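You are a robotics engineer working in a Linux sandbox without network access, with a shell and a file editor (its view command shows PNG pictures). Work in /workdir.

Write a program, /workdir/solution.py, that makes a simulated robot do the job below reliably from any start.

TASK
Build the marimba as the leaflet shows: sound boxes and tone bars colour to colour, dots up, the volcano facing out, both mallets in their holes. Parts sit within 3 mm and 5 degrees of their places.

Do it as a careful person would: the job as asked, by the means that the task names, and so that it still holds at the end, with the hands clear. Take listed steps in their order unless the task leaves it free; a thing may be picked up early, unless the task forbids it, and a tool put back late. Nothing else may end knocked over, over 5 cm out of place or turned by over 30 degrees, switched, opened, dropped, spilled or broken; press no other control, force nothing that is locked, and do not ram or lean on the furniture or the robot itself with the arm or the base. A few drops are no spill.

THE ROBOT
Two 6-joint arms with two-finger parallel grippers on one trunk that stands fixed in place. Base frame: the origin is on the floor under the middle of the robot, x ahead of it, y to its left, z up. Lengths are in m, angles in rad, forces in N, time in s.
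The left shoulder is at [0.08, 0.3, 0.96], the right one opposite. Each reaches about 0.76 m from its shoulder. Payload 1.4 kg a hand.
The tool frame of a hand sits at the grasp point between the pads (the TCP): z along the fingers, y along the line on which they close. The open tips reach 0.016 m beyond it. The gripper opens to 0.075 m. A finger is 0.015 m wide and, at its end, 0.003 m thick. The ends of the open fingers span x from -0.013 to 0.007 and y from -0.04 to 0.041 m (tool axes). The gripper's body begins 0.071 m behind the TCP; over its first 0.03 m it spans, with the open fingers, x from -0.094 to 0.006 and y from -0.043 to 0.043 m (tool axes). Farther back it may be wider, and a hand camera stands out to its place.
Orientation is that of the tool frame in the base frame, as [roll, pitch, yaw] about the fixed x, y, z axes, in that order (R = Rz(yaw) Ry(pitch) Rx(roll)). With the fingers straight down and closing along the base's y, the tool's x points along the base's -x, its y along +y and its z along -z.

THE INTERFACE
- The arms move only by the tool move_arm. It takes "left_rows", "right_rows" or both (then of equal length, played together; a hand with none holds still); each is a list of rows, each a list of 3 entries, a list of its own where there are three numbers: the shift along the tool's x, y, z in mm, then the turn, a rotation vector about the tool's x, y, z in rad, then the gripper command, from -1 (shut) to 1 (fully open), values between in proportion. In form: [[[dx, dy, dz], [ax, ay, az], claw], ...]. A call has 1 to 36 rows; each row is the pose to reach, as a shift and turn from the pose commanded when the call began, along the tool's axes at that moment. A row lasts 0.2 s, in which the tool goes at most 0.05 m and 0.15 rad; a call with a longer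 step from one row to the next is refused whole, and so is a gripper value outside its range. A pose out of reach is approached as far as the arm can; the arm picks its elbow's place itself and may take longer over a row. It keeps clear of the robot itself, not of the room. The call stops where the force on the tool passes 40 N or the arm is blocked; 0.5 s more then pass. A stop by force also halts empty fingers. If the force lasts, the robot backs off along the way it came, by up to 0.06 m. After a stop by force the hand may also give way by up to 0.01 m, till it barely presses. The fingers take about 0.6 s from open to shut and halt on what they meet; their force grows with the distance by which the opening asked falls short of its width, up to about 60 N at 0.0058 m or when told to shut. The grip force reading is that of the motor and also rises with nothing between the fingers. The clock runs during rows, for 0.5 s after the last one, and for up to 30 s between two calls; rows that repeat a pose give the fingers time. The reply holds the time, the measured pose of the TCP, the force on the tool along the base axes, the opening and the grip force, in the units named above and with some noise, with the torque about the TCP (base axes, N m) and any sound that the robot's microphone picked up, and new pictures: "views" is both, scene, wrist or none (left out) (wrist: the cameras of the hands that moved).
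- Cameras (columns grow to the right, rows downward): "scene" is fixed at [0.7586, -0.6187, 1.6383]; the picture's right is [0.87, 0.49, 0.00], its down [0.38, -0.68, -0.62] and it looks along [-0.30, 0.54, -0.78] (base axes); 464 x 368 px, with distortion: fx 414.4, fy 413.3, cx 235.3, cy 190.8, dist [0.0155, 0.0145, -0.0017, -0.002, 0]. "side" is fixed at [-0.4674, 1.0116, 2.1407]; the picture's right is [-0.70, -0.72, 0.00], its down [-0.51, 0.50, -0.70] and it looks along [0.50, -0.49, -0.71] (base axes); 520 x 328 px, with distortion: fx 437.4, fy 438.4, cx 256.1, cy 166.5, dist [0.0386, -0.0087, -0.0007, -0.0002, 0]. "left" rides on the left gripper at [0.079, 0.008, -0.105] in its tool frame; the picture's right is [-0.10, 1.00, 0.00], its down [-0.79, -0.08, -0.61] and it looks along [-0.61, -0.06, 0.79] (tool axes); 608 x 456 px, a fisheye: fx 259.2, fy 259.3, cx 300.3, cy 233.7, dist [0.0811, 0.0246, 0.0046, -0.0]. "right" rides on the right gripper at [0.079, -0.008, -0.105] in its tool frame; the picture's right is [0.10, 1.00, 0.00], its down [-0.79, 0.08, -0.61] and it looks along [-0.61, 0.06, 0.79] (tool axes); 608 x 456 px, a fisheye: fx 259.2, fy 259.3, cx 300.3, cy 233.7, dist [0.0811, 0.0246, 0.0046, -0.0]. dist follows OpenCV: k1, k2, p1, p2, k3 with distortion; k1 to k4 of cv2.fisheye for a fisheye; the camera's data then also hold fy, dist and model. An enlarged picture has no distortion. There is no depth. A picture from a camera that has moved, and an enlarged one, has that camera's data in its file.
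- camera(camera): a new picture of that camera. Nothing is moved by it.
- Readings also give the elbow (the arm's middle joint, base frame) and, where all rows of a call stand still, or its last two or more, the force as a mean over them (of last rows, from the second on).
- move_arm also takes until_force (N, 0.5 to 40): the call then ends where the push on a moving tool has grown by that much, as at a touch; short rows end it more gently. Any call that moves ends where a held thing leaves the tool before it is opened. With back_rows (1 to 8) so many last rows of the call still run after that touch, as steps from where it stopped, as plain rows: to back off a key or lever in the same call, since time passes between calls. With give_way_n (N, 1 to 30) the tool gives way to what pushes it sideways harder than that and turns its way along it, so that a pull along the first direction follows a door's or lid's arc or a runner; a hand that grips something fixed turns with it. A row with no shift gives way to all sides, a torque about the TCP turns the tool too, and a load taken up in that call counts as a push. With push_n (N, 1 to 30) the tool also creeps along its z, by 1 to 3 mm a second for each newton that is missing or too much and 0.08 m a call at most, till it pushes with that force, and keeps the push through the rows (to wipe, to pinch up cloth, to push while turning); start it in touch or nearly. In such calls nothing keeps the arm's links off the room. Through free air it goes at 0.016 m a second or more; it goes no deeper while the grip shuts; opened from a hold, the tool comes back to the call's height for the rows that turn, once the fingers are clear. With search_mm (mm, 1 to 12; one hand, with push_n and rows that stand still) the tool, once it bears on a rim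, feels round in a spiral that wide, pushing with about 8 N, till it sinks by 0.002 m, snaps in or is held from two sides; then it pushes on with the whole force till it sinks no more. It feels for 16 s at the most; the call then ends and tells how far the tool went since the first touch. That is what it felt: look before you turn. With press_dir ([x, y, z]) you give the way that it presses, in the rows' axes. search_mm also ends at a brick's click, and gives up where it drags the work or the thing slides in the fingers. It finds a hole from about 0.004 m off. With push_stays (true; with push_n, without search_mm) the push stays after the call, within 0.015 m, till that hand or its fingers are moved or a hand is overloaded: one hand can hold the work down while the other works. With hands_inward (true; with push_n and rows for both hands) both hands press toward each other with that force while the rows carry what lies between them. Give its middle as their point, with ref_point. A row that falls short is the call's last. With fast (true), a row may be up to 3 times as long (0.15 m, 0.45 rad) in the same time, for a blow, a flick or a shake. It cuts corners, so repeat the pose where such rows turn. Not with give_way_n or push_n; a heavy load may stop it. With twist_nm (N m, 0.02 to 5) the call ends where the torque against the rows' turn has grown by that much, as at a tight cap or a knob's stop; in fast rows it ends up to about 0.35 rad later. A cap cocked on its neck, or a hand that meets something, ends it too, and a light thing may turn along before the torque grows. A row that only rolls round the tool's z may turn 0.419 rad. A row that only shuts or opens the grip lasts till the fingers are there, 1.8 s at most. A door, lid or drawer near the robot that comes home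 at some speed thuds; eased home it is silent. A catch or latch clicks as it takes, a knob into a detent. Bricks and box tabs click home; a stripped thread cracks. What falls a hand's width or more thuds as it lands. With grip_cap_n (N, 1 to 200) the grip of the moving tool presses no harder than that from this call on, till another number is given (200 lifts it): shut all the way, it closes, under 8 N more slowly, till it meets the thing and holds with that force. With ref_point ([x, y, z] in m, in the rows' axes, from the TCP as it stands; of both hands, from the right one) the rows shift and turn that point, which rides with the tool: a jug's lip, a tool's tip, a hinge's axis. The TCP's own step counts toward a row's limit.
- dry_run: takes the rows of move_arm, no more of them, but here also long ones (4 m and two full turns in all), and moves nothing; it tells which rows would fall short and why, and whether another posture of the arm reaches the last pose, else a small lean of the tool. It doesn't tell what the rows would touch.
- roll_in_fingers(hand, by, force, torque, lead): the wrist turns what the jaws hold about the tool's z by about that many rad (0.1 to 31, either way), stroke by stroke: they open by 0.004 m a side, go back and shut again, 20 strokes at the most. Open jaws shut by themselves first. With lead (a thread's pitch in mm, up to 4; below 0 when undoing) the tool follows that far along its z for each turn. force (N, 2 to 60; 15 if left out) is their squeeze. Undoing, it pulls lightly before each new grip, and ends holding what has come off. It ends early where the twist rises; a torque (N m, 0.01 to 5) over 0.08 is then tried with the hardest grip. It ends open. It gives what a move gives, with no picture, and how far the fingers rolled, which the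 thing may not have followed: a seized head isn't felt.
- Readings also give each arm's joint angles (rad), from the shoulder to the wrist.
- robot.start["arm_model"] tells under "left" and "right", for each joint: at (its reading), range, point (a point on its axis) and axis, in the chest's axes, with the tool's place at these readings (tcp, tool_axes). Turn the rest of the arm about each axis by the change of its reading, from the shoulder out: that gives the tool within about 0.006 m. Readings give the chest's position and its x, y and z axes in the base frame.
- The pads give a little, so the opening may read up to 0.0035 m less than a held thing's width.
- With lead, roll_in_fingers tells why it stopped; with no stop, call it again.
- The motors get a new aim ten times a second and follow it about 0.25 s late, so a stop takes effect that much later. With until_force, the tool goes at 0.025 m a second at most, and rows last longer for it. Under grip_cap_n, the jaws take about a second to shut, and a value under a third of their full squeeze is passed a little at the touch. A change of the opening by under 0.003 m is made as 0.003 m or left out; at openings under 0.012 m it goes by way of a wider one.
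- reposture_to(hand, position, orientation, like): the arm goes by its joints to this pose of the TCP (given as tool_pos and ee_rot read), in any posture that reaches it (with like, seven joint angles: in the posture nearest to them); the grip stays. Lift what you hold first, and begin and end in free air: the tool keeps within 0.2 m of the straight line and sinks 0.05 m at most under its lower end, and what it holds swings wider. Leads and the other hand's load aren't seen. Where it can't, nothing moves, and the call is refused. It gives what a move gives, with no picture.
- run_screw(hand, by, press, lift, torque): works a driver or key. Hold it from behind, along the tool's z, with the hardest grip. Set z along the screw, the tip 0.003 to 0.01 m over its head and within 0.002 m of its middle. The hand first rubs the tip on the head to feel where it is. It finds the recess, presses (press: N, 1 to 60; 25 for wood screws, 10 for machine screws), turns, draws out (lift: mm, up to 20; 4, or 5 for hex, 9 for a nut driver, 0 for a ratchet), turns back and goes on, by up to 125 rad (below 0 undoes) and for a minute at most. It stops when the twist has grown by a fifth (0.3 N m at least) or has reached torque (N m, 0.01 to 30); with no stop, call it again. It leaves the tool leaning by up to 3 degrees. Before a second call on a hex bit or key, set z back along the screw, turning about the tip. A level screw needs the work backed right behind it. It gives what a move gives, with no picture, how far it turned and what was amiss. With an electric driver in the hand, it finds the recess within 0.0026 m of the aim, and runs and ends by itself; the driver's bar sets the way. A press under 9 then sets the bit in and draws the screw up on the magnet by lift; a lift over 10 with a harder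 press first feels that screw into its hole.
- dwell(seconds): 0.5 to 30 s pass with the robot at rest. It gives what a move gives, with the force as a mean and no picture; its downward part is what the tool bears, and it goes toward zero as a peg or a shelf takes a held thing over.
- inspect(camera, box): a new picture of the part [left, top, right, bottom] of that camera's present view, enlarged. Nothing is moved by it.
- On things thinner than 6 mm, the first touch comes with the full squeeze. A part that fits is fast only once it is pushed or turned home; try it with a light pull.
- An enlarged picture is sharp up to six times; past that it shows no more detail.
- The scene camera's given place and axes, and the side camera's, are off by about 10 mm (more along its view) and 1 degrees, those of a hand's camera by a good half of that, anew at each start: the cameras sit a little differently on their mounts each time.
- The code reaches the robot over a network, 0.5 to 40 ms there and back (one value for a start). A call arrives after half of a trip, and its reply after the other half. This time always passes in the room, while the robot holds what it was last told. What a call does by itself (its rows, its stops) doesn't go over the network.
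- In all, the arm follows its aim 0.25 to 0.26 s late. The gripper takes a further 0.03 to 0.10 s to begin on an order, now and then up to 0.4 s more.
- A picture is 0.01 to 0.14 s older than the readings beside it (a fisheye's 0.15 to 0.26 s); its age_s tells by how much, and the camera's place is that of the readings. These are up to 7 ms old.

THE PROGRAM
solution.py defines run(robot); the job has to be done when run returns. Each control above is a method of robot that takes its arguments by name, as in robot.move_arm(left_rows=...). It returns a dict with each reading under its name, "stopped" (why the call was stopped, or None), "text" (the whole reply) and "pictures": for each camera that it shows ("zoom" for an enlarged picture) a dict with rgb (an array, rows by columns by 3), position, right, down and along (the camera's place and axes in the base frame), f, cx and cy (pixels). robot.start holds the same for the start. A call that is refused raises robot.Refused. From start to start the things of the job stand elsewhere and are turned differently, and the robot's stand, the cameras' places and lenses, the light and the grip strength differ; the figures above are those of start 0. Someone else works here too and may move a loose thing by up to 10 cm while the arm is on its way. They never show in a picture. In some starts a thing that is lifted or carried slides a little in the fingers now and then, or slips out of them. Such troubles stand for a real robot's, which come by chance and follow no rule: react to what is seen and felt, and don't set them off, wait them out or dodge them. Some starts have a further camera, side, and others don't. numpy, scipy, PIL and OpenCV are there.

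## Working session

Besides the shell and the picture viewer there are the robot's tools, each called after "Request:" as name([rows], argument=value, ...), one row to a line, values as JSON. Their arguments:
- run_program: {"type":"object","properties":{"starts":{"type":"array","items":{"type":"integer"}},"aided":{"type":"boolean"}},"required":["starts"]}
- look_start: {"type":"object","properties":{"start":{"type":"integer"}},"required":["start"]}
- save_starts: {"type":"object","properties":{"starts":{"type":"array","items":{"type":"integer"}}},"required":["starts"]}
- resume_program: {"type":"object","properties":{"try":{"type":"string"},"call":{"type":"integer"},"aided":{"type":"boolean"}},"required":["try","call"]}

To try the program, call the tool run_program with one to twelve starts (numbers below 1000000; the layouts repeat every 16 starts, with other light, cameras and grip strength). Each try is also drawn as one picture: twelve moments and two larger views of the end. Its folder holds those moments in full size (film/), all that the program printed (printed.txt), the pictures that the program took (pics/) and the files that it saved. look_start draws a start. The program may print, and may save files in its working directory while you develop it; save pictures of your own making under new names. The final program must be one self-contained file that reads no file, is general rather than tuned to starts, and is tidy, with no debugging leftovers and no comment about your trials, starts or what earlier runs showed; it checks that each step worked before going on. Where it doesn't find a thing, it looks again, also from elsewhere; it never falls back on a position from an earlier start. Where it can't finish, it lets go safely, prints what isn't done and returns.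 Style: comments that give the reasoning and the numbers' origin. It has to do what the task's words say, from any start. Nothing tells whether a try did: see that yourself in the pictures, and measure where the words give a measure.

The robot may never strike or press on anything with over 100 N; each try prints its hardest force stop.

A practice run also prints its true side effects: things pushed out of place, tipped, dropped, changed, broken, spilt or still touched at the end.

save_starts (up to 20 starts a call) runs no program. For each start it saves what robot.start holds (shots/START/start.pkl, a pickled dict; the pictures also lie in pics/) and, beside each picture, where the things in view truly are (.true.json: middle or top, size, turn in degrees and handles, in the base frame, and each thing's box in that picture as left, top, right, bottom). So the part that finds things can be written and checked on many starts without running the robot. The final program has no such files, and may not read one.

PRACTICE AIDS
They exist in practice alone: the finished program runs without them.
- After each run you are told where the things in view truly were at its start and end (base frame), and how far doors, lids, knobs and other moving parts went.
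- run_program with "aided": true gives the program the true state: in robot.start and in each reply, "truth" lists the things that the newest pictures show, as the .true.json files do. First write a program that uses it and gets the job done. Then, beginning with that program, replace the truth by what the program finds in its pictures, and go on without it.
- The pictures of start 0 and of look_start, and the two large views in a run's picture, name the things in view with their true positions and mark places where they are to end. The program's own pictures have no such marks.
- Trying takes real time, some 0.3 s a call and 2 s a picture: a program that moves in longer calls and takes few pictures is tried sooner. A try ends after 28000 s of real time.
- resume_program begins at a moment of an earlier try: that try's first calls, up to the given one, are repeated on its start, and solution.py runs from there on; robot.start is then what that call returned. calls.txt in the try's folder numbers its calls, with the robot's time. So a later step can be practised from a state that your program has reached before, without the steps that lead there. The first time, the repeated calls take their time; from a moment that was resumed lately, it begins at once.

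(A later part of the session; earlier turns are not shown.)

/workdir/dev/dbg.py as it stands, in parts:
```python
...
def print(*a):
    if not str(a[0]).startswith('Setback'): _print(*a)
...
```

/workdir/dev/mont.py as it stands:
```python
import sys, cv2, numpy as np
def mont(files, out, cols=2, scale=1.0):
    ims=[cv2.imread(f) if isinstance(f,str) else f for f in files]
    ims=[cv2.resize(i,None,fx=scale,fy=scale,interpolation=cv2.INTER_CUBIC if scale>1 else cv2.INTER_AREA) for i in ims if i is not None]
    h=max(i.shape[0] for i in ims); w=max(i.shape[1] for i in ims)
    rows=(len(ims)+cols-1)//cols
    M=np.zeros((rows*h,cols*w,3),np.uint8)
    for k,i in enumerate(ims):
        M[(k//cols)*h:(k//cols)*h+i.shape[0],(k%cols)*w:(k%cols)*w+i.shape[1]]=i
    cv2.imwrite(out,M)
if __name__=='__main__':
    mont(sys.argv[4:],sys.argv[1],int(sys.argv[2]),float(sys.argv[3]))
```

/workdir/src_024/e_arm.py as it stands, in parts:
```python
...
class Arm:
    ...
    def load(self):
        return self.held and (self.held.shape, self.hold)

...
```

View /workdir/v/m.png

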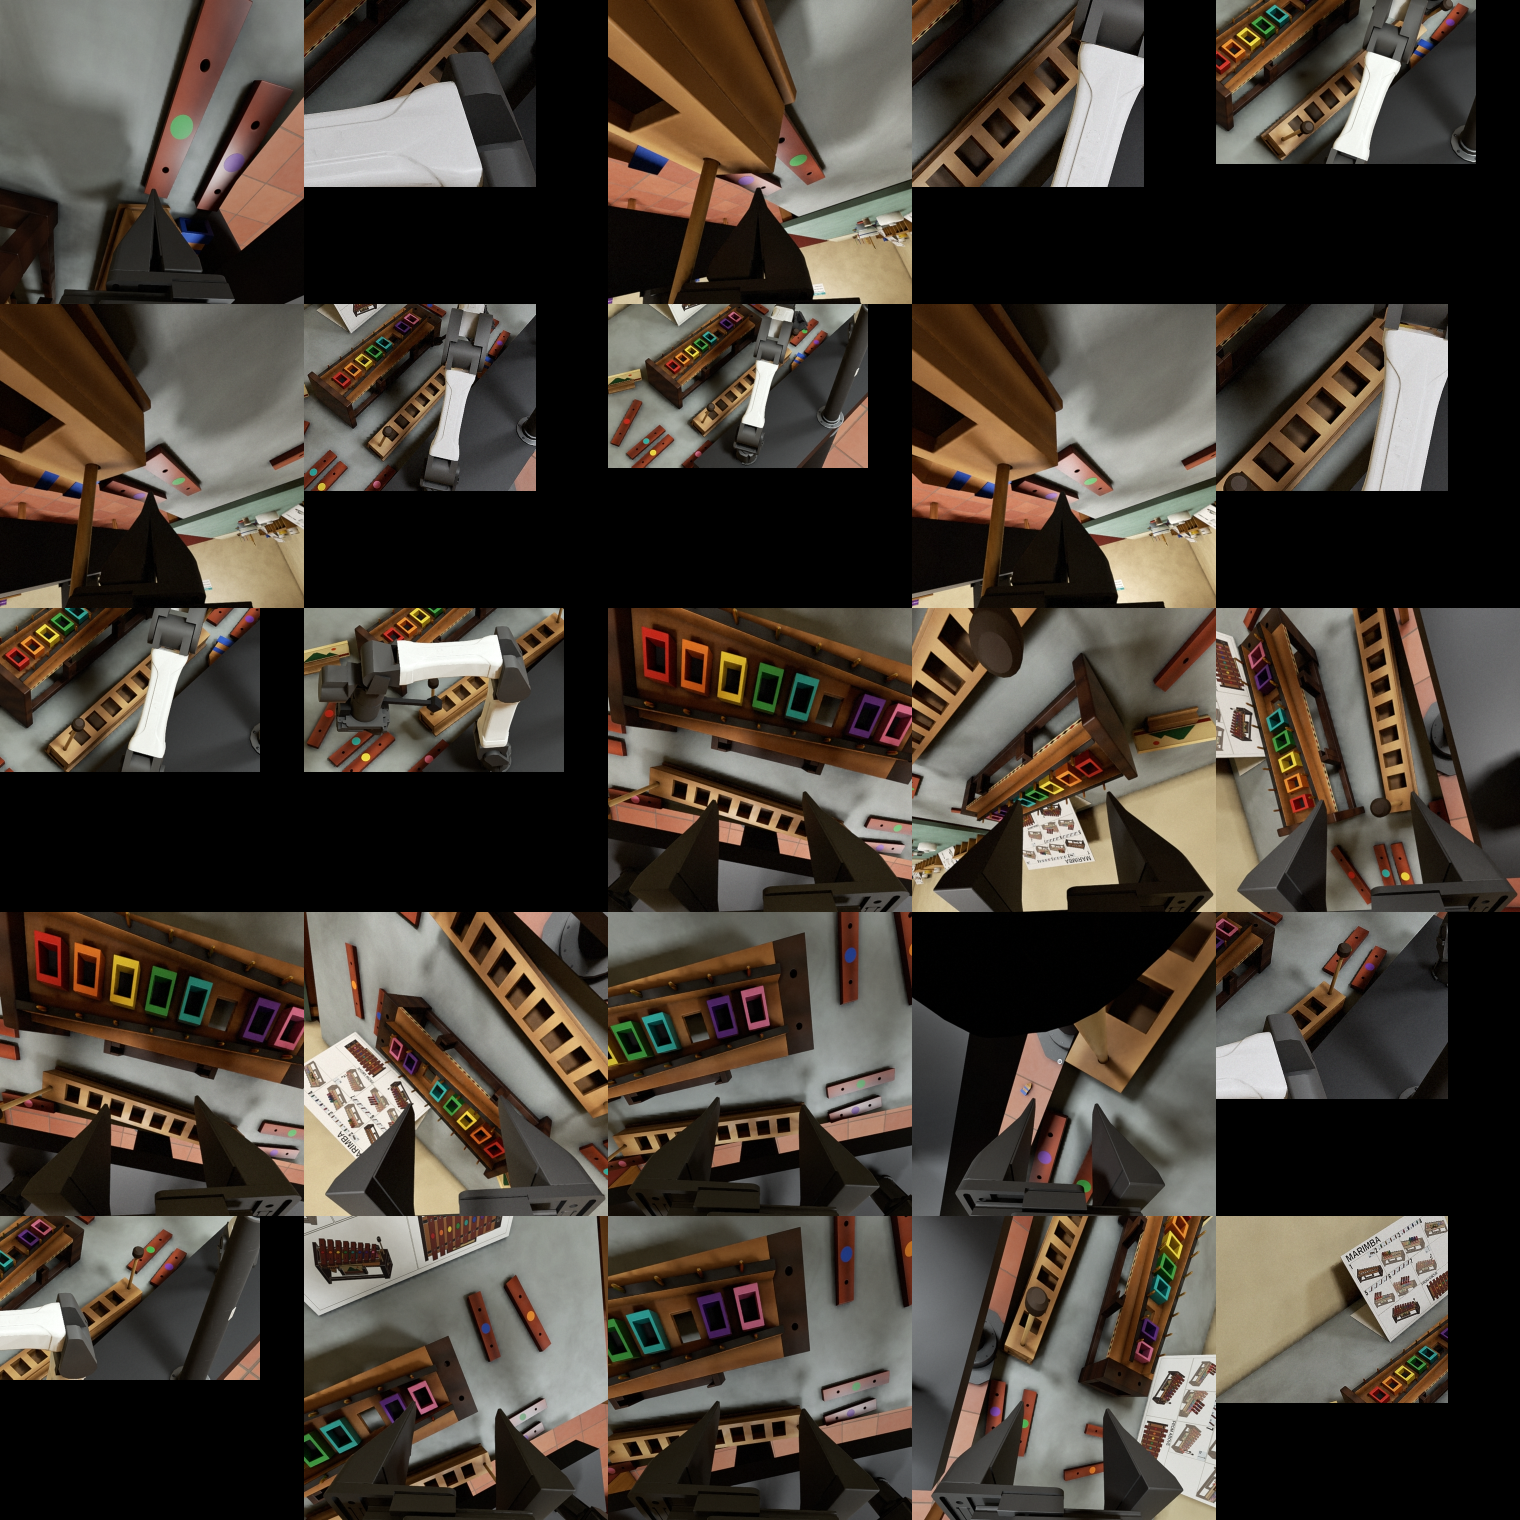

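```bash
cd /workdir; export OMP_NUM_THREADS=1; P=runs/025_start111/pics; python dev/mont.py v/m.png 3 1.0 $P/611_zoom.png $P/629_zoom.png $P/630_zoom.png $P/633_zoom.png $P/636_zoom.png $P/661_zoom.png $P/609_zoom.png $P/628_zoom.png $P/631_zoom.png; for n in 609 611 628 631 633 636 639; do python -c "
import json;d=json.load(open('$P/${n}_zoom.json'));print($n,{k:d[k] for k in d if k in('position','t','age_s','camera','f')})"; done; sed -n '555,600p' runs/025_start111/calls.txt | tr '\n' ';'
```

```text
609 {'position': [0.302, -0.154, 0.8695], 'f': 310.6, 'age_s': 0.194}
611 {'position': [-0.3466, 0.8916, 2.3208], 'f': 1650.6, 'age_s': 0.048}
628 {'position': [0.3322, -0.0959, 0.8743], 'f': 310.6, 'age_s': 0.208}
631 {'position': [0.3323, -0.0959, 0.8743], 'f': 310.6, 'age_s': 0.188}
633 {'position': [-0.3466, 0.8916, 2.3208], 'f': 1652.1, 'age_s': 0.051}
636 {'position': [-0.3466, 0.8916, 2.3208], 'f': 1422.9, 'age_s': 0.034}
639 {'position': [0.4029, 0.0766, 1.1374], 'f': 310.6, 'age_s': 0.201}
555 1019.5 s move_arm;556 1019.5 s inspect;557 1019.6 s inspect;558 1057.3 s move_arm;559 1058.3 s move_arm;560 1065.7 s move_arm;561 1067.0 s move_arm;562 1067.0 s inspect;563 1067.1 s inspect;564 1067.1 s inspect;565 1069.9 s move_arm;566 1071.1 s move_arm;567 1072.2 s move_arm;568 1073.8 s move_arm;569 1075.1 s move_arm;570 1076.5 s move_arm;571 1077.8 s move_arm;572 1079.1 s move_arm;573 1080.5 s move_arm;574 1081.8 s move_arm;575 1083.2 s move_arm;576 1084.5 s move_arm;577 1085.8 s move_arm;578 1088.4 s move_arm;579 1089.1 s reposture_to;580 1089.2 s inspect;581 1089.2 s inspect;582 1089.3 s inspect;583 1089.5 s inspect;584 1089.6 s inspect;585 1089.7 s inspect;586 1097.5 s move_arm;587 1098.9 s move_arm;588 1098.9 s inspect;589 1106.1 s move_arm;590 1109.1 s move_arm;591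 1109.1 s inspect;592 1115.4 s move_arm;593 1115.4 s inspect;594 1120.4 s move_arm;595 1120.4 s inspect;596 1124.0 s move_arm;597 1131.2 s move_arm;598 1134.1 s move_arm;599 1134.1 s inspect;600 1140.2 s move_arm;
```

View /workdir/v/m.png

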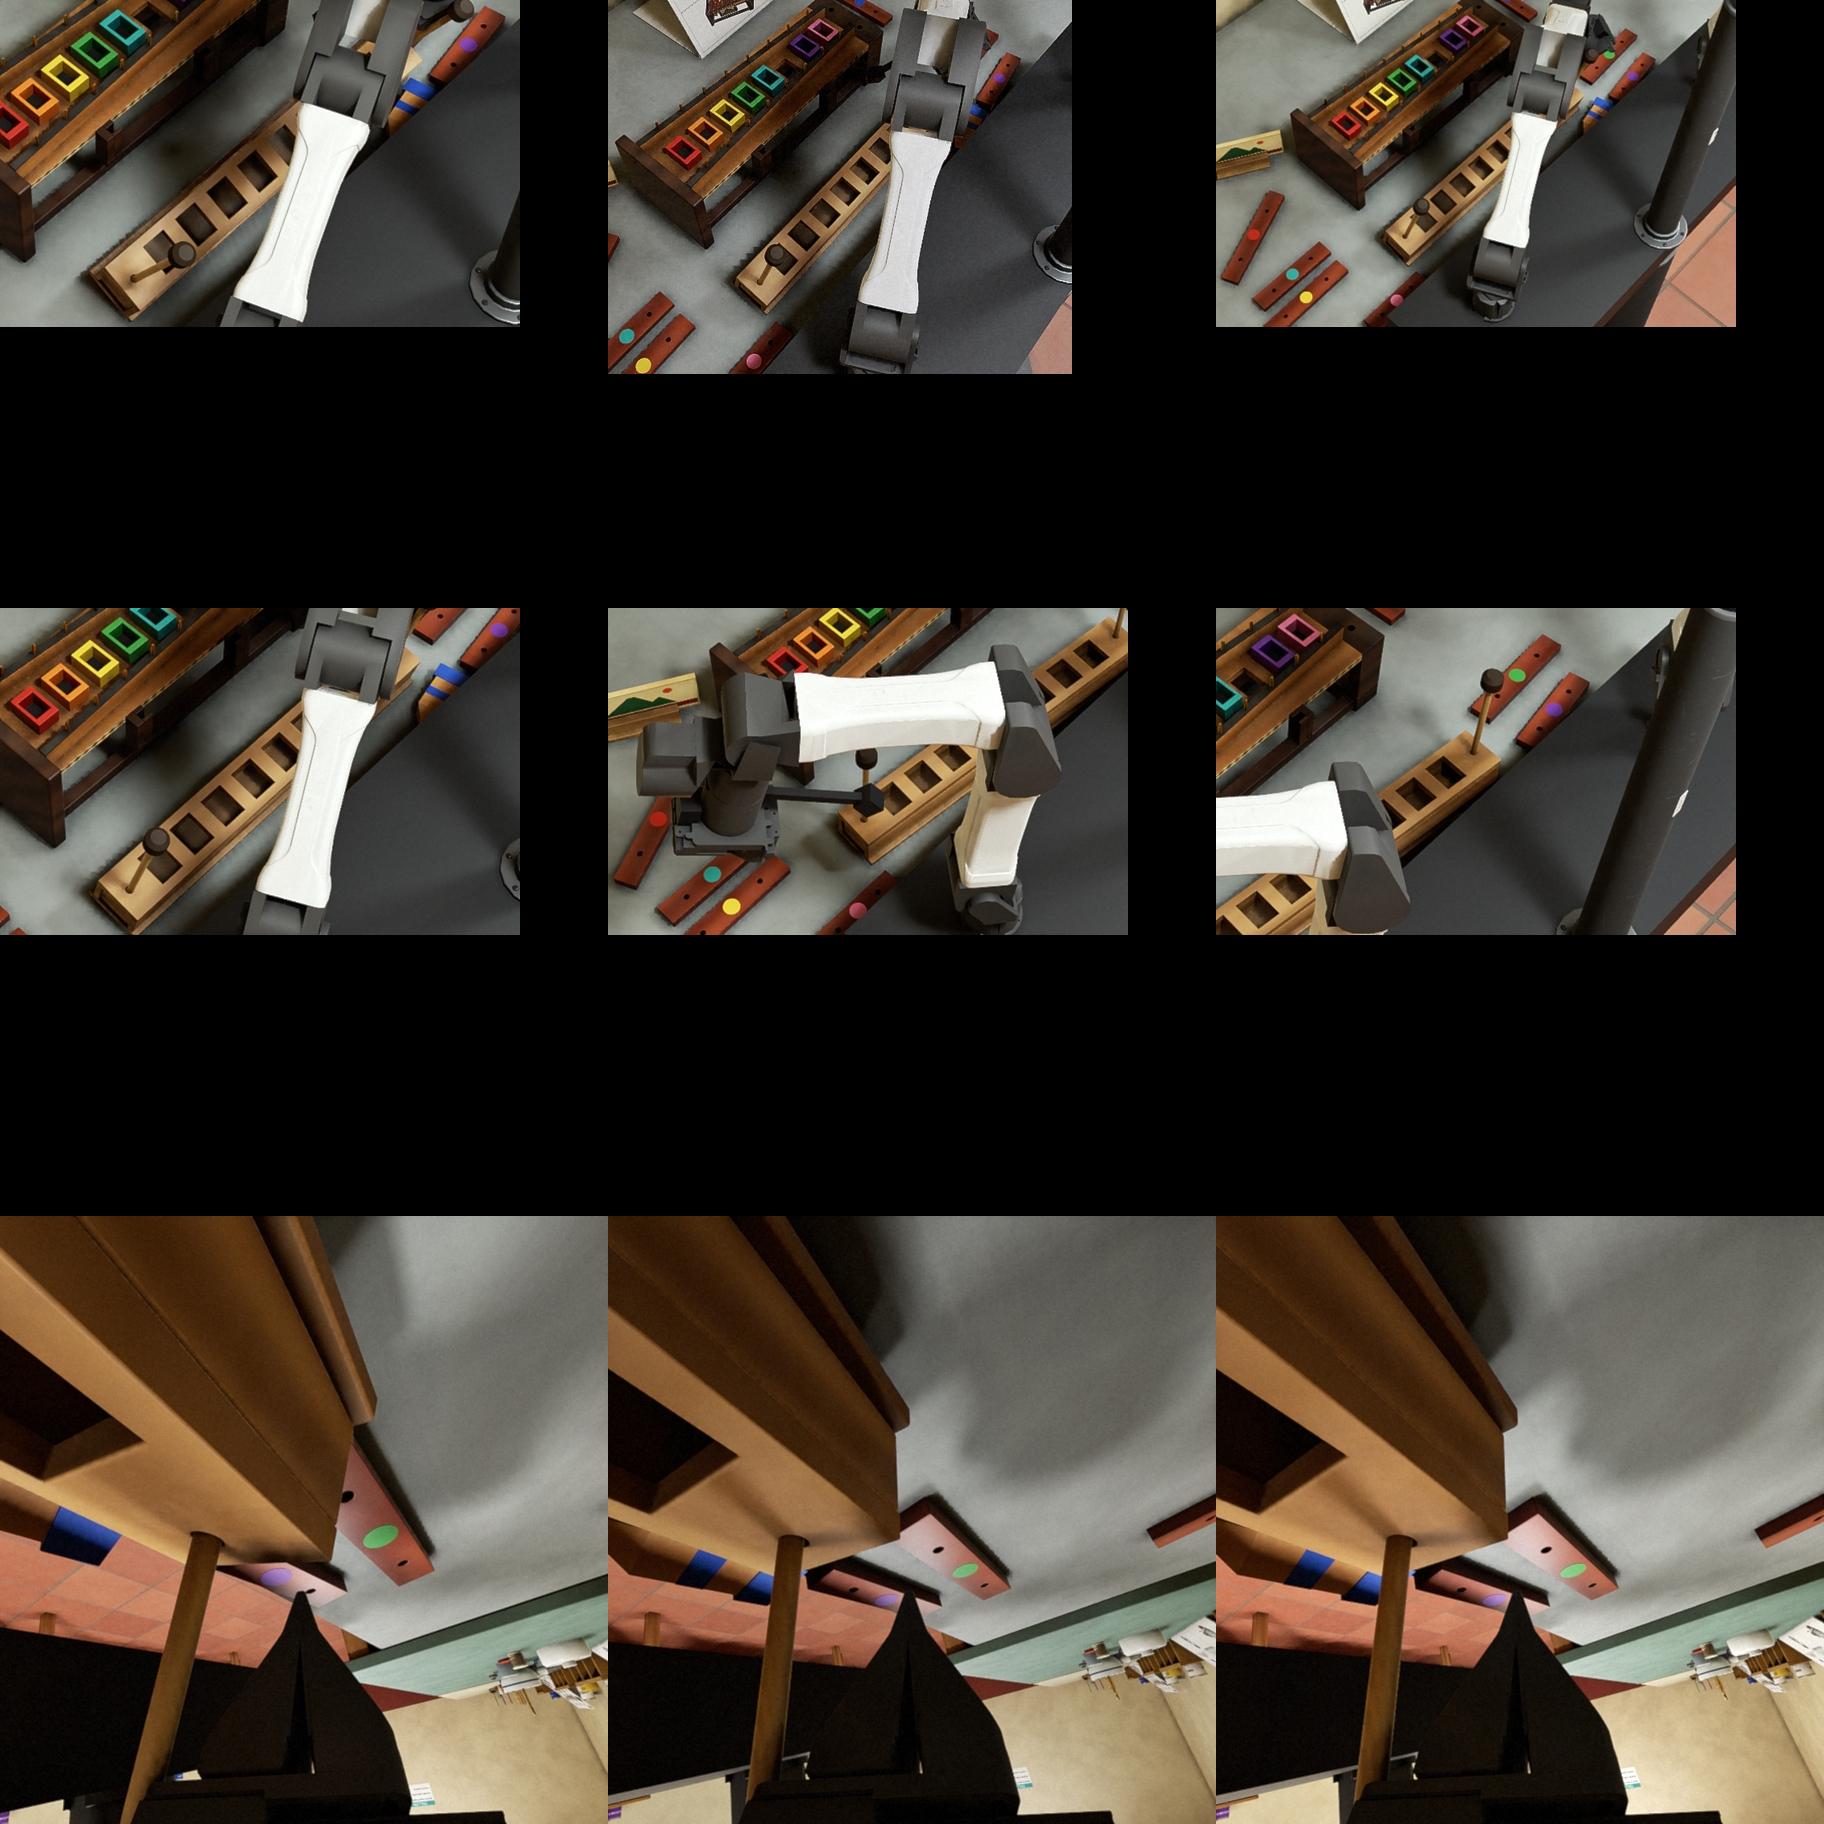

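```bash
cd /workdir; sed -n 1,330p src/g_world.py
```

```text
# ======================================================================================
# The world as the program knows it
# ======================================================================================

BAR_NAMES, BOX_NAMES = [f"{colour} bar" for colour in COLOURS], [f"{colour} box" for colour in COLOURS]
MALLET_NAMES = ["first mallet", "second mallet"]
# Each loose part with the paint that gives it away. The plainest colours come first, since a part
# that is found no longer misleads the search for the others.
PARTS = {names[k]: (shapes[k], COLOURS[k]) for names, shapes in ((BOX_NAMES, BOXES), (BAR_NAMES, BARS))
         for k in (3, 4, 5, 6, 7, 2, 0, 1)}
PARTS.update({"panel": (PANEL, "pine"), **{name: (MALLET, "head") for name in MALLET_NAMES}})

# Where each part belongs, in the frame's axes. A collar rests on the deck and a bar on the rails.
SEATS = {name: seat(slot_x(k), 0, DECK + 20 - box_length(k) / 2) for k, name in enumerate(BOX_NAMES)}
SEATS["panel"] = seat(0, -81.3, SILL + 33.5)
SEATS.update({name: seat(slot_x(k), 0, RAIL + 7.7) for k, name in enumerate(BAR_NAMES)})
SEATS.update({name: seat(222, y, MALLET_FOOT) for name, y in zip(MALLET_NAMES, (32, -32))})
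RACK_HOLES = [seat(x, 0, RACK_FLOOR) for x in (-222, 222)]

# Joint angles, the same for either arm: out of the way at the side, and a round of outlooks that
# keep the hand above everything and between them show the arm's half of the table from all sides.
HOME = np.array([-0.9, -0.1, 1.6, 1.4, 1.57, 0])
OUTLOOKS = np.array([[-0.05, 0.04, 1.73, 1.22, 1.99, -0.78], [-0.21, 0.33, 1.3, 1.11, 1.53, -1.38],
                     [0.06, 0.38, 1.2, 1.22, 1.34, -1.66], [0.42, 0.62, 1.1, 0.91, 1.89, -1.96],
                     [0.72, 0.49, 1.23, 1.44, 2.0, -1.96], [0.88, 0.2, 1.57, 1.3, 1.79, -1.96],
                     [0.08, -0.22, 1.97, 0.93, 1.31, -0.48], [0.32, -0.16, 1.86, 1.04, 1.19, 1.1],
                     [-0.54, -0.18, 2.07, 1.44, 0.95, 0.67]])
PAST_FINGERS = [110, 45, 490, 300]      # the part of a hand camera's picture that the hand leaves free
WORK_AREA = np.array([[0.13, -0.66], [0.87, 0.66]])
LYING = TABLE_TOP + 0.033               # the middle of a part on the table is lower, in the rack or the stand higher
GOOD_MATCH = 0.5                        # shade hides up to 0.4 of the true edges, and as many may agree by chance
LEAST_GAIN = 0.5                        # in log odds; a part that is put where another is known to be gains nothing


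def table_gains(views):
    """Gains for a camera's red, green and blue that make the bare table mid grey."""
    colours = []
    for view in views:
        pixels = grid(*(np.arange(4, side - 4, 8) for side in view.size))
        rays = view.rays(pixels)
        x, y, _ = (view.eye + rays * ((TABLE_TOP - view.eye[2]) / np.minimum(rays[:, 2:], -1e-3))).T
        bare = (x > 0.3) & (x < 0.85) & (np.abs(y) < 0.6) & (trace(view.eye, rays, view.riders + view.others)[1] < 0)
        colours.append(view.raw[tuple(pixels[bare].astype(int).T[::-1])])
    colours = np.vstack(colours).astype(float)
    colours = colours[(colours.min(1) > 0.62 * colours.max(1)) & (colours[:, 1] > 60)]
    shadow, paper = np.percentile(colours[:, 1], (30, 75))
    return PAINTS["table"] / np.median(colours[(colours[:, 1] >= shadow) & (colours[:, 1] <= paper)], 0)


def places_within(low, high):
    """Points at which a coloured patch of a part may be: on the table, in the rack or on the frame."""
    low, high = np.maximum(low, WORK_AREA[0]), np.minimum(high, WORK_AREA[1])
    heights = TABLE_TOP + MM * np.array([12, 27, 45, 65, 85, 105, 125, 145, 165, 185])
    return grid(np.arange(low[0], high[0], 0.009), np.arange(low[1], high[1], 0.009), heights)


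class World:
    """The frame's first found pose defines the base frame; the arms' error models take up the rest."""

    def __init__(self, robot):
        self.robot = robot
        self.arms = {name: Arm(robot, name) for name in ("left", "right")}
        self.things = {"trunk": Thing("trunk", TRUNK, np.eye(4)), "table": Thing("table", TABLE, shift((0.14, 0, TABLE_TOP)))}
        self.gains, self.mounts = {}, {}        # each camera's white balance, and the fixed ones' true poses
        self.seated, self.suspects, self.missed = set(), set(), set()
        self.attempt, self.failures = None, []  # a thing, and the tool's pose in its axes: now, and where that went wrong

    def __getitem__(self, name):
        return self.things[name]

    @property
    def scene(self):
        return list(self.things.values())

    def other(self, arm):
        return self.arms["left" if arm.name == "right" else "right"]

    def holder(self, thing):
        return next((arm for arm in self.arms.values() if arm.held is thing), None)

    def group(self, thing):
        """A thing, and those that go along when it slides: what is fitted to it or stands in it."""
        if thing.name == "frame":
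            return [thing] + [self[name] for name in self.seated]
        riders = [other for other in self.scene
                  if other.name in PARTS and not self.holder(other) and thing.name in ("rack", "stand")]
        return [thing] + [other for other in riders if other.centre[2] > LYING
                          and (np.abs(spot(inv(thing.T), other.centre)) < thing.shape.high - 0.012)[:2].all()]

    def slide(self, thing, T):
        change = T @ inv(thing.T)
        change = pose(rz(heading(change)), change[:3, 3])       # made exact, or rounding errors would feed on themselves
        for member in self.group(thing):
            member.T = change @ member.T

    @contextlib.contextmanager
    def supposing(self, thing, T):
        before = [(member, member.T) for member in self.group(thing)]
        self.slide(thing, T)
        yield
        for member, T in before:
            member.T = T

    def is_home(self, name):
        """Whether a part sits in its seat, to within what the task allows."""
        if name not in self.things or self.holder(self[name]):
            return False
        thing, home = self[name], self["frame"].T @ SEATS[name]
        R = home[:3, :3].T @ thing.T[:3, :3]
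        along = 1 if name in MALLET_NAMES else R[0, 0] if name == "panel" else abs(R[0, 0])
        return norm(thing.centre - spot(home, thing.shape.middle)) < 3 * MM and min(along, R[2, 2]) > np.cos(5 * DEG)

    def shunning(self, thing, tools):
        """A price for poses of the tool, in a thing's axes, that are like those that failed on it."""
        unlike = [norm(traits(tools) - traits(tool)) for failed, tool in self.failures if failed.name == thing.name]
        return sum((1.5 * np.exp(-far ** 2 / 4) for far in unlike), np.zeros(len(tools)))

    def space(self, arm, without=(), other=None):
        """What is in an arm's way; `other` is a posture to reckon the other arm in."""
        mate = self.other(arm)
        links = mate.links(mate.q if other is None else other, mate.width)
        for link in links if mate.held and other is None else ():
            link.T = mate.held.T @ inv(mate.tool @ mate.hold) @ link.T     # the hand is where its load was seen
        things = [thing for thing in self.scene if thing is not arm.held and thing not in without]
        return Space(arm, things + links, self["table"].T[0, 3])

    def travel(self, arm, q, opening=None):
        """Friction leaves the hand up to 9 mm off. If it is more, the commanded pose is miscounted or something is met."""
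        q, opening = np.clip(q, arm.lowest, arm.highest), arm.opening if opening is None else opening
        goal = arm.tool_at(q)
        try:
            rows = Route(self.space(arm), arm.q, q, arm.width if arm.held else opening, arm.load).rows()
            arm.trail = [arm.q]
            arm.follow(rows, opening)
            if gap(arm.tool, goal)[0] > 9 * MM:
                arm.start_afresh()
                arm.glide(goal)
            if gap(arm.tool, goal)[0] > 15 * MM:
                raise Setback(f"the {arm.name} arm has met something")
        except Setback:
            self.retrace(arm)
            raise

    def retrace(self, arm):
        """Go back a little the way that the arm came, into the open if that isn't far."""
        space, trail = self.space(arm), np.array(arm.trail)
        trail = trail[norm((trail - arm.q) * LEVERS).argmin()::-1]
        far = norm((trail - arm.q) * LEVERS)
        room = np.minimum(space.room(trail, arm.width), space.load_room(trail, arm.load) if arm.held else 1)
        arm.follow(trail[:leading((far < 0.03) | (room < 5 * MM) & (far < 0.2)) + 1])

    def back_out(self, arm):
        """Leave a tight place by the best straight way."""
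        space = self.space(arm)
        room = min(space.room(arm.q[None], arm.width)[0], space.load_room(arm.q[None], arm.load)[0] if arm.held else 1)
        way = room < 2 * MM and space.way_out(arm.tool, arm.width, arm.load)
        if way:
            arm.glide(shift(way.direction * way.length) @ arm.tool)

    def park(self, arm):
        """After a handover the other hand may hem this one in, and then has to make way first."""
        if np.abs(arm.q - HOME).max() < 0.1:
            return
        try:
            self.travel(arm, HOME)
        except Setback:
            if gap(arm.tool, self.other(arm).tool)[0] > 0.25:
                raise
            self.travel(self.other(arm), OUTLOOKS[1])
            self.travel(arm, HOME)

    # ---- pictures

    def picture(self, camera, box):
        reply = self.robot.inspect(camera=camera, box=[int(side) for side in box])
        postures = {name: (arm.motors, arm.lash, arm.width) for name, arm in self.arms.items()}
        view = View(reply["pictures"]["zoom"], camera, postures, self.gains.get(camera, 1))
        view.T = self.mounts.get(camera, view.T)
        return self.put_arms(view)

    def put_arms(self, view):
        """Tell a view where the robot's links were when it was taken."""
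        view.riders, view.others = [], []
        for name, (motors, lash, width) in view.postures.items():
            arm = self.arms[name]
            links = arm.links(motors + arm.give(motors, lash, arm.errors), width)
            if name == view.camera:
                view.T, view.riders = links[2].T @ arm.lens, links[:3]
            else:
                view.others += links
        return view

    def freedom_of(self, view, on_hand=False):
        basis = self.arms[view.camera].expect(view, on_hand)
        freedom = Freedom([self.put_arms(view)], view.T)
        freedom.basis, freedom.members = basis, [view] if on_hand else freedom.members
        return freedom

    def tiles(self, camera):
        """The work area as a fixed camera sees it, in pictures about half a metre wide."""
        whole = View(self.robot.start["pictures"][camera])
        corners = whole.project(grid((0.17, 0.87), (-0.6, 0.6), (TABLE_TOP, TABLE_TOP + 0.06)))[0]
        low, high = np.maximum(corners.min(0), 0), np.minimum(corners.max(0), whole.size)
        counts = np.maximum(np.round((high - low) * norm(whole.eye - [0.5, 0, TABLE_TOP]) / (0.5 * whole.f)), 1)
        step = (high - low) / counts
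        return [self.picture(camera, np.r_[np.maximum(low + k * step - 6, 0), np.minimum(low + (k + 1) * step + 6, whole.size)])
                for k in grid(*map(np.arange, counts))]

    def close_ups(self, point, reach=0.12):
        """Pictures of a place by those fixed cameras that have a clear sight of some of it."""
        views, links = [], [link for arm in self.arms.values() for link in arm.links(arm.q, arm.width)]
        for camera, T in self.mounts.items():
            whole, points = View(self.robot.start["pictures"][camera]), point + grid(*[(-0.04, 0, 0.04)] * 2, [0])
            whole.T = T
            (pixel, depth), sight = whole.project(point), points - whole.eye
            if whole.holds(pixel, 10) and (trace(whole.eye, unit(sight), links)[0] > norm(sight)).mean() > 0.3:
                half = max(reach * whole.f / depth, whole.size[0] / 12)
                views.append(self.picture(camera, np.r_[np.maximum(pixel - half, 0), np.minimum(pixel + half, whole.size)]))
        return views

    def survey(self):
        """Pictures of the whole table, by the fixed cameras and from the arms' outlooks. A low hand rises first."""
        for arm in self.arms.values():
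            if arm.tool[2, 3] < 1:
                rise = shift(np.outer(np.linspace(0, 1.02 - arm.tool[2, 3], 6)[1:], UP)) @ arm.tool
                arm.follow(np.clip(arm.solve(rise)[0], arm.lowest, arm.highest))
        for arm in self.arms.values():
            self.park(arm)
        views = [view for camera in ("scene", "side") if camera in self.robot.start["pictures"] for view in self.tiles(camera)]
        for arm in self.arms.values():
            for q in OUTLOOKS:
                self.travel(arm, q, FULL_OPENING)
                views.append(self.picture(arm.name, PAST_FINGERS))
            self.park(arm)
        return views

    # ---- the first look round

    def take_stock(self, views):
        """Find the frame, calibrate the cameras on it, then find everything else."""
        cameras = {view.camera: [other for other in views if other.camera == view.camera] for view in views}
        for camera, own in cameras.items():
            self.gains[camera] = table_gains(own)
            for view in own:
                view.balance(self.gains[camera])
        self.find_frame(cameras)
        views = []
        for camera, own in cameras.items():
            views += self.calibrate(self.arms[camera], own) if camera in self.arms else self.register(own)
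        for view in views:
            if view.camera not in self.arms:
                self.put_arms(view)
        self["trunk"].T = shift(np.mean([arm.errors[BASE][:3] for arm in self.arms.values()], 0))
        self.find_edge(views)
        self.find_furniture(views)
        self.find_parts(PARTS, views, places_within(*WORK_AREA), (2, 4, 8))
        for arm in self.arms.values():
            for view in cameras[arm.name][::3]:
                self.find_fingers(arm, view)
        return views

    def find_frame(self, cameras):
        """Colours from all sides place it roughly. Then single pictures, each fitted to the edges by
        itself since no camera's pose is known well yet, vote on which end is which and where it is."""
        evidence, frame = Evidence(sum(cameras.values(), []), self.scene), Thing("frame", FRAME, None)
        poses = flat_poses(np.arange(0.3, 0.8, 0.025), np.arange(-0.35, 0.36, 0.025), np.arange(0, 360, 9) * DEG)
        guesses = np.array(flat_guesses(evidence, FRAME, poses, 6, 0.015))
        frame.T = guess = guesses[evidence.score(FRAME, guesses, 1000)[0].argmax()]
        self.things["frame"], votes = frame, []
        voters = [view for camera, own in cameras.items() for view in self.by_frame_seen(own)[:3 if camera in self.arms else 1]]
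        for frame.T in (guess, guess @ shift(FRAME.middle) @ HALF_TURN @ shift(-FRAME.middle)):
            votes.append([])
            for view in voters:
                eye, freedom = view.T, Freedom([view], shift(frame.centre), 0.014, (0.03, 0.03, 0.045))
                fit_roughly([view], [frame], self.scene, [freedom], 1500, 10)
                fit([view], [frame], self.scene, [freedom])
                agreement, count = match([view], frame, self.scene)
                if agreement > GOOD_MATCH and count > 80:
                    votes[-1].append((agreement - GOOD_MATCH, eye @ inv(view.T) @ frame.T))
                view.T = eye
                self.put_arms(view)
        votes = max(votes, key=lambda votes: sum(weight for weight, _ in votes))
        if not votes:
            raise Setback("the frame isn't in sight")
        mean = sum(weight * T for weight, T in votes)
        frame.T = flat_poses(*mean[:2, 3:] / mean[3, 3], [heading(mean)])[0]

    def by_frame_seen(self, views):
        return sorted(views, key=lambda view: -(~Edges(view, [self["frame"]], self.scene).plain).sum())

    def register(self, views):
        """Correct a fixed camera's pose (given to about 10 mm and 1 degree) by the frame's edges."""
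        frame, freedom = self["frame"], Freedom(views, views[0].T, 0.012, 0.018)
        fit_roughly(views, [frame], self.scene, [freedom], 1500, 10)
        fit(views, [frame], self.scene, [freedom])
        if match(views, frame, self.scene)[0] < GOOD_MATCH + 0.05:
            return []
        self.mounts[views[0].camera] = views[0].T
        return views

    def calibrate(self, arm, views):
        """Learn an arm's errors from its pictures of the frame, those that show the most of it first."""
        frame, left = self["frame"], self.by_frame_seen(views)
        for view in left + left:
            if view in left:
                freedoms = [self.freedom_of(view)]
                if norm(freedoms[0].basis[3:]).max() > 0.012:
                    fit_roughly([view], [frame], self.scene, freedoms, 1500, 10)
                fit([view], [frame], self.scene, freedoms)
                covariance = fit_finely([view], [frame], self.scene, freedoms, (3, 2))
                agreement, count = match([view], frame, self.scene)
                if agreement > GOOD_MATCH and count > 40:
                    arm.learn(freedoms[0].moved, covariance)
                    left.remove(view)
        if len(left) > len(views) - 3:
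            raise Setback(f"the {arm.name} hand's camera can't be matched to the frame")
        for view in left:
            self.freedom_of(view)
        return views

    def find_fingers(self, arm, view):
        """The fingers in a hand camera's picture tell how that camera sits on the hand."""
        freedom = self.freedom_of(view, on_hand=True)
        covariance = fit([view], view.riders[:2], self.scene, [freedom])
        TRACE('fingers', view, freedom.basis @ freedom.moved, [match([view], finger, self.scene) for finger in view.riders[:2]])
        if min(match([view], finger, self.scene)[0] for finger in view.riders[:2]) > GOOD_MATCH:
            arm.learn(freedom.moved, covariance)

    def find_edge(self, views):
        """The table begins where the grey share of a line across the room rises most above that of all nearer lines.
```

```bash
cd /workdir; sed -n 330,622p src/g_world.py
```

```text
        """The table begins where the grey share of a line across the room rises most above that of all nearer lines.
        It may begin at the very trunk, so two lines of floor, which passes for grey at a tenth of its points, are put first."""
        evidence, xs = Evidence(views, self.scene), np.arange(0.14, 0.45, 0.005)
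        points = grid(xs, np.arange(-0.55, 0.55, 0.01), [TABLE_TOP])
        votes = [evidence.read(chart, points.T, PAINT["table"], rivals=[PAINT["unknown"]])[:2] for chart in evidence.charts]
        line, gain = (np.concatenate(column) for column in zip(*votes))
        line = line * len(xs) // len(points)
        shares = 0.25 + np.r_[0.1, 0.1, np.bincount(line, gain >= 0, len(xs)) / np.maximum(np.bincount(line, None, len(xs)), 1)]
        TRACE('edge', np.round(100 * shares[2:46] - 25).astype(int).tolist())
        self["table"].T[0, 3] = xs[np.argmax([shares[k:k + 4].min() / shares[:k - 1].max() for k in range(2, len(xs) - 2)])]

    def find_furniture(self, views):
        """Seek the leaflet and the rack, unless they are known. The table reaches at least to the middle of the rack."""
        facing_robot = np.arange(-135, -44, 7.5) * DEG
        for name, shape, step, poses in (
                ("leaflet", LEAFLET, 0.015, flat_poses(np.arange(0.5, 0.95, 0.03), np.arange(-0.6, 0.6, 0.03), facing_robot)),
                ("rack", RACK, 0.01, flat_poses(np.arange(0.17, 0.6, 0.015), np.arange(-0.3, 0.3, 0.03), facing_robot))):
            if name not in self.things:
                evidence, thing = Evidence(views, self.scene), Thing(name, shape, None)
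                if choose(thing, flat_guesses(evidence, shape, poses, 3, step), views, evidence, self.scene, True)[0] > 0:
                    self.things[name] = thing
                    self["table"].T[0, 3] = min(self["table"].T[0, 3], thing.centre[0])

    def find_parts(self, names, views, places, counts=(2, 4, 8, 16)):
        """Seek loose parts, with more guesses each round for those that are still missing."""
        before = {name: [self.things.pop(name).T] for name in names if name in self.things}
        places = places[places[:, 0] > self["table"].T[0, 3] - 0.04]
        if "leaflet" in self.things:
            places = places[LEAFLET.depth_inside(carry(inv(self["leaflet"].T), places)) < -0.02]
        for count in counts:
            for name in [name for name in names if name not in self.things]:
                shape, paint = PARTS[name][0], PAINT[PARTS[name][1]]
                if count == 16 and name not in BOX_NAMES:       # it may lie on the paint that gives it away
                    paint = np.bincount(shape.skin_paints).argmax()
                if name == "panel" and name not in before:
                    self.find_stand(views, places, count)
                evidence, thing = Evidence(views, self.scene), Thing(name, shape, None)
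                guesses = before.get(name, []) + self.usual_poses(name) + loose_guesses(evidence, shape, paint, places, count)
                guesses = [thing.T for thing.T in guesses if evidence.lead(thing, paint) > -0.3]
                gain, agreement = choose(thing, guesses, views, evidence, self.scene)
                TRACE('part', count, name, gain, agreement, thing, guesses and evidence.lead(thing, paint))
                if (gain > LEAST_GAIN and agreement > GOOD_MATCH - 0.02 * (min(count, 8) - 4)
                        and evidence.lead(thing, paint) > 0 and (paint < len(COLOURS) or self.could_be(thing))):
                    self.things[name] = thing
        for name in names:
            if name in self.things:
                self.face_about(self[name], views)
                polish(self[name], views, self.scene)
        return [name for name in names if name not in self.things]

    def could_be(self, thing):
        """Plain wood may be mistaken for a part that has no bright patch, but then mostly where none could rest.
        The shapes have no real holes, so a mallet that stands in one would count as sunk in."""
        return could_rest(thing, self.scene) or thing.shape is MALLET and any(
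            norm(thing.centre - spot(T, MALLET.middle)) < 0.03 for name in MALLET_NAMES for T in self.usual_poses(name))

    def face_about(self, thing, views):
        """If the thing is the panel and proves to be another way round, correct that; gives whether it was."""
        turn, holder = turn_to_picture(thing, views, self.scene) if thing.shape is PANEL else None, self.holder(thing)
        if turn is not None:
            thing.T = thing.T @ turn
            self.seated.discard(thing.name)
            if holder:
                holder.hold = holder.hold @ turn
        return turn is not None

    def usual_poses(self, name):
        """A part may be in its seat, in the stand, or in one of the rack's slots or end holes."""
        poses = [self["frame"].T @ SEATS[name]]
        if name == "panel" and "stand" in self.things:
            poses += [self["stand"].T @ IN_STAND, self["stand"].T @ IN_STAND @ HALF_TURN]
        if name in MALLET_NAMES and "rack" in self.things:
            poses += [self["rack"].T @ hole for hole in RACK_HOLES]
        if name in BOX_NAMES and "rack" in self.things:
            poses += [self["rack"].T @ seat(x, 0, RACK_FLOOR + box_length(BOX_NAMES.index(name)) / 2)
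                      for x in range(-175, 200, 50)]
        return poses

    def find_stand(self, views, places, count):
        """The stand is plain wood, so it is sought together with the panel in it."""
        scene = [thing for thing in self.scene if thing.name != "stand"]
        evidence, both = Evidence(views, scene), Thing("stand", STANDING_PANEL, None)
        places, guesses = places[np.abs(places[:, 2] - TABLE_TOP - 0.05) < 0.025], []
        for place in evidence.spots(PAINT["pine"], places, count // 2) + evidence.spots(PAINT["cream"], places, count):
            poses = flat_poses(*(place[:2, None] + np.arange(-0.06, 0.061, 0.008)), np.arange(0, 180, 10) * DEG)
            guesses += flat_guesses(evidence.near(place, 7), both.shape, poses, 1, 0.005)
        gain, agreement = choose(both, guesses + [T @ HALF_TURN for T in guesses], views, evidence, scene, True)
        TRACE('part', count, 'stand', gain, agreement, both, 0)
        if gain > 0 and agreement > GOOD_MATCH:
            self.things["stand"] = Thing("stand", STAND, both.T)

    # ---- keeping track

    def leeway(self, thing, doubt, arm):
        """How a thing may have moved: in the plane of this arm's pads, flat on the table, or any way."""
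        turn = doubt / min(thing.shape.radius, 0.15)
        if arm.held is thing:
            return Freedom([thing], thing.T @ inv(arm.hold) @ shift(PINCH), (doubt, 0.3 * MM, doubt), (0.008, turn, 0.008))
        level = lain_down(thing) if thing.name in PARTS else thing.T
        if level is not None and thing.away_from(level) < 0.1 * MM:
            return sliding(self.group(thing) if thing.name == "frame" else [thing], doubt, turn)
        return Freedom([thing], shift(thing.centre), doubt, turn)

    def look(self, arm, wanted=(), close_up=None):
        """A picture by an arm's camera (and close-ups of a place by the fixed ones) corrects the arm and all
        that it shows, together. What doesn't fit becomes a suspect; for a wanted thing that is a setback."""
        views = [self.picture(arm.name, PAST_FINGERS)] + ([] if close_up is None else self.close_ups(close_up))
        eye, scene = self.freedom_of(views[0]), self.scene
        arm.carry_along()
        eye.members += [arm.held] if arm.held else []
        shown = [thing for thing in scene if thing.name not in ("table", "trunk", "leaflet")]
        counts = sum(np.bincount(Edges(view, shown, scene, 12).owner, minlength=len(scene)) for view in views)
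        sought = [thing for thing in shown if thing in wanted
                  or counts[scene.index(thing)] > 8 and thing.name not in self.suspects]
        own = {thing: self.leeway(thing, thing.doubt, arm) for thing in sought if thing.name not in self.seated}
        freedoms = [eye, *own.values()] + [Freedom([view], shift(close_up), 1.2 * MM, 0.001) for view in views[1:]]
        if sought:
            fit_finely(views, sought, scene, freedoms, (8, 4), 400)
        for thing in (thing for thing in wanted if thing in own):
            agreement = match(views, thing, scene)[0]
            for doubt, enough in ((3 * MM, 0.75), (10 * MM, 0.55), (25 * MM, 0.4)):
                if agreement < enough and (doubt < 20 * MM or thing is arm.held):
                    before = [(member, member.T) for member in own[thing].members]
                    fit(views, [thing], scene, [self.leeway(thing, doubt, arm)])
                    found = match(views, thing, scene)[0]
                    if found > agreement + 0.02 + 6 * doubt:
                        agreement = found
                    else:
                        for member, T in before:
                            member.T = T
            if agreement < 0.62 and thing.shape in BOXES and not self.holder(thing) and lain_down(thing) is not None:
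                before, thing.T = thing.T, quarter_rolled(thing)
                if polish(thing, views, scene) < agreement + 0.12:
                    thing.T = before
        if sought:
            covariance = fit_finely(views, sought, scene, freedoms, (4, 2), 400)
            scores = dict(zip(sought, matches(views, sought, scene)))
            if arm.held:
                arm.hold = inv(views[0].riders[2].T) @ arm.held.T
            if sum((score - 0.4) * count for thing, (score, count) in scores.items() if thing is not arm.held) > 0:
                arm.learn(eye.moved, covariance[:6, :6])
            for thing, (score, count) in scores.items():
                if thing.name not in self.seated and is_amiss(thing, score, count, views, scene, thing in wanted):
                    self.suspects.add(thing.name)
                elif count > 60:
                    self.suspects.discard(thing.name)
                    thing.doubt = max(thing.doubt / 2, 0.4 * MM if thing.name == "frame" else MM)
            arm.carry_along()
            TRACE('look', arm, views, sought, scores, eye, own, wanted)
        if any(self.face_about(thing, views) for thing in wanted):
            self.attempt = None
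            raise Setback("the panel is another way round")
        if arm.held and arm.held.name in self.suspects and self.has_slid(arm):
            raise Setback(f"the {arm.held.name} has slid in the fingers")
        for thing in wanted:
            if thing.name in self.suspects:
                raise Setback(f"the {thing.name} isn't where it should be")
        return views

    def track(self, thing, views, reach):
        """Find a thing again that has slid to within `reach` of where it is believed to be."""
        group = self.group(thing)
        scene, lead = [other for other in self.scene if other not in group], max(group, key=lambda member: member.shape.radius)
        offsets, before = np.linspace(-1, 1, 9 + 4 * int(reach / 0.05)), lead.T
        x, y, turn = grid(offsets * reach, offsets * reach, offsets * min(1.5 * reach / lead.shape.radius, 1)).T
        poses = pose(rz(turn), lead.centre + np.c_[x, y, 0 * x]) @ shift(-lead.centre) @ before
        evidence = Evidence(views, scene)
        choose(lead, [before] + flat_guesses(evidence, lead.shape, poses, 3, reach / len(offsets)), views, evidence, scene, True)
        for member in group:
            member.T, member.doubt = member.T if member is lead else lead.T @ inv(before) @ member.T, 3 * MM

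    def lose(self, arm):
        """What has slipped out of a hand is taken to be on the table below it, until it is found."""
        thing, arm.held = arm.held, None
        thing.T = shift((TABLE_TOP + 0.01 - thing.centre[2]) * UP) @ thing.T
        self.suspects.add(thing.name)

    def has_slid(self, arm):
        """Seek a held part that fits its pictures poorly; it can only have moved in the plane of the pads.
        Unless it fits clearly better elsewhere, just too little of it showed."""
        thing, tool, before = arm.held, arm.tool, arm.hold
        views = [self.picture(arm.name, PAST_FINGERS)] + self.close_ups(tool[:3, 3], 0.2)
        scene = [other for other in self.scene if other is not thing]
        evidence, offsets = Evidence(views, scene), np.linspace(-0.03, 0.03, 11)
        x, z, turn = grid(offsets, offsets, np.arange(-90, 91, 6) * DEG).T
        poses = tool @ shift(PINCH) @ pose(ry(turn), np.c_[x, 0 * x, z]) @ shift(-PINCH) @ arm.hold
        found = [(max(match(views, thing, self.scene)[0] + 0.12, GOOD_MATCH), before)]
        for thing.T in distinct(poses, evidence.score(thing.shape, poses, 100)[0], 4, thing.shape, 0.008):
            arm.hold = inv(tool) @ thing.T
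            fit(views, [thing], self.scene, [self.leeway(thing, 5 * MM, arm)])
            found.append((match(views, thing, self.scene)[0], inv(tool) @ thing.T))
        arm.hold = max(found, key=lambda entry: entry[0])[1]
        arm.carry_along()
        TRACE('in hand', thing.name, [round(entry[0], 2) for entry in found])
        self.suspects.discard(thing.name)
        return arm.hold is not before

    def sight_of(self, arm, q, points):
        """How well an arm's camera sees some points from a posture: the nearer the better, and not at all if they are hidden."""
        lens, fixed = arm.tool_at(q) @ arm.lens, [thing for thing in self.scene if thing.name not in self.suspects]
        sight = points - lens[:3, 3]
        ahead = unit(sight) @ lens[:3, :3] @ unit((0, -0.3, 1)) > 0.8
        return (ahead & (trace(lens[:3, 3], unit(sight), fixed)[0] > norm(sight) - 0.02)) / norm(sight)

    def outlooks_on(self, places):
        """The free arms' outlooks that show some places best, three for each place."""
        options, chosen = [(arm, q) for arm in self.arms.values() if not arm.held for q in OUTLOOKS], set()
        for place in places:
            points = place + grid(*[(-0.06, -0.02, 0.02, 0.06)] * 2, [0])
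            chosen |= set(np.argsort([self.sight_of(arm, q, points).sum() for arm, q in options])[-3:])
        return [options[k] for k in sorted(chosen)]

    def all_outlooks(self):
        """The free arms' usual outlooks, and for each arm three more, drawn at random, that best show what those leave hidden."""
        (_, left), (far, right) = WORK_AREA
        points, options = grid(np.arange(self["table"].T[0, 3], far, 0.03), np.arange(left, right, 0.03), [TABLE_TOP + 0.012]), []
        need = np.exp(-sum(self.sight_of(arm, q, points) for arm in self.arms.values() for q in OUTLOOKS) / 2)
        points, need = points[need > 0.1], need[need > 0.1]
        for arm in (arm for arm in self.arms.values() if not arm.held):
            q = np.clip(np.repeat(OUTLOOKS, 80, 0) + CHANCE.normal(0, 0.45, (80 * len(OUTLOOKS), 6)),
                        arm.lowest + 0.05, arm.highest - 0.05)
            x, y, z = arm.tool_at(q)[:, :3, 3].T
            q = q[(x > 0.25) & (x < 0.65) & (np.abs(y) < 0.55) & (z > 0.97)
                  & (self.space(arm, other=HOME).room(q, FULL_OPENING, 0.03) > 0.025)]
            sights, chosen = np.array([self.sight_of(arm, each, points) for each in q]), []
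            for _ in range(3 if len(q) else 0):
                chosen.append((sights @ need).argmax())
                need = need * np.exp(-sights[chosen[-1]] / 2)
            options += [(arm, each) for each in [*OUTLOOKS, *q[chosen]]]
        return options

    def review(self, everywhere=False):
        """Look for the suspects from elsewhere: near where they were, or else all over the table, and then
        also for what is missing."""
        names = [name for name in dict.fromkeys([*self.things, *PARTS]) if not self.holder(self.things.get(name, self))
                 and (name in self.suspects if name in self.things else everywhere)]
        places = [] if everywhere else [self[name].centre for name in names]
        places = [place if place[2] < TABLE_TOP + 0.16 else np.append(place[:2], TABLE_TOP + 0.05) for place in places]
        for arm in self.arms.values():
            self.park(arm)
        views = ([view for camera in self.mounts for view in self.tiles(camera)] if everywhere
                 else [view for place in places for view in self.close_ups(place, 0.2)])
        for arm, q in self.all_outlooks() if everywhere else self.outlooks_on(places):
            self.park(self.other(arm))
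            self.travel(arm, q, FULL_OPENING)
            views += self.look(arm)
        names += [name for name in self.suspects - set(names) if everywhere and not self.holder(self[name])]
        for name in names:
            if name not in PARTS:
                self.track(self[name], views, 0.11)
        if everywhere:
            self.find_furniture(views)
        self.seated -= set(names)
        near = [places_within(place[:2] - 0.17, place[:2] + 0.17) for place in places] or [places_within(*WORK_AREA)]
        missing = self.find_parts([name for name in PARTS if name in names], views, np.vstack(near))
        self.suspects -= set(names)
        self.seated |= {name for name in names if name in PARTS and self.is_home(name)}
        TRACE('reviewed', names, 'everywhere' if everywhere else 'near', 'missing', missing)
        if missing and not everywhere:
            self.review(True)
        elif missing:
            self.missed |= set(missing)
            raise Setback(f"the {missing[0]} isn't in sight")

    def all_home(self):
        """A last look at the marimba from several sides. A part that fits the pictures far better somewhere
        other than in its seat no longer counts as fitted. The boxes, seen home before, are under the bars now."""
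        frame, views = self["frame"], []
        for arm, q in self.outlooks_on(carry(frame.T, [(x, 0, RAIL * MM) for x in (-0.13, 0.13)])):
            self.park(self.other(arm))
            self.travel(arm, q, FULL_OPENING)
            views += self.look(arm, [frame])
        self.face_about(self["panel"], views)
        for name in self.seated - set(BOX_NAMES):
            thing, before = self[name], self[name].T
            at_home = match(views, thing, self.scene)[0]
            agreement = polish(thing, views, self.scene)
            TRACE('final', name, round(at_home, 2), round(agreement, 2), self.is_home(name))
            if self.is_home(name) or agreement < at_home + 0.15:
                thing.T = before
            else:
                self.seated.discard(name)
        return len(self.seated) == len(PARTS) and not self.suspects


def is_amiss(thing, agreement, count, views, scene, wanted):
    """Edges fade in shadow and gloss, so where they agree poorly the colours have a say. A part in its
    true place gains 1 to 4 in log odds, and one that is gone loses as much."""
    if count < (25 if wanted else 50) or agreement > GOOD_MATCH + 0.05:
        return False
    total, seen = Evidence(views, [other for other in scene if other is not thing]).score(thing.shape, thing.T[None], 600)[:, 0]
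    TRACE('doubt', thing.name, agreement, count, total / (seen + 2))
    return agreement + 0.12 * total / (seen + 2) < (0.36 if wanted else 0.2)
```

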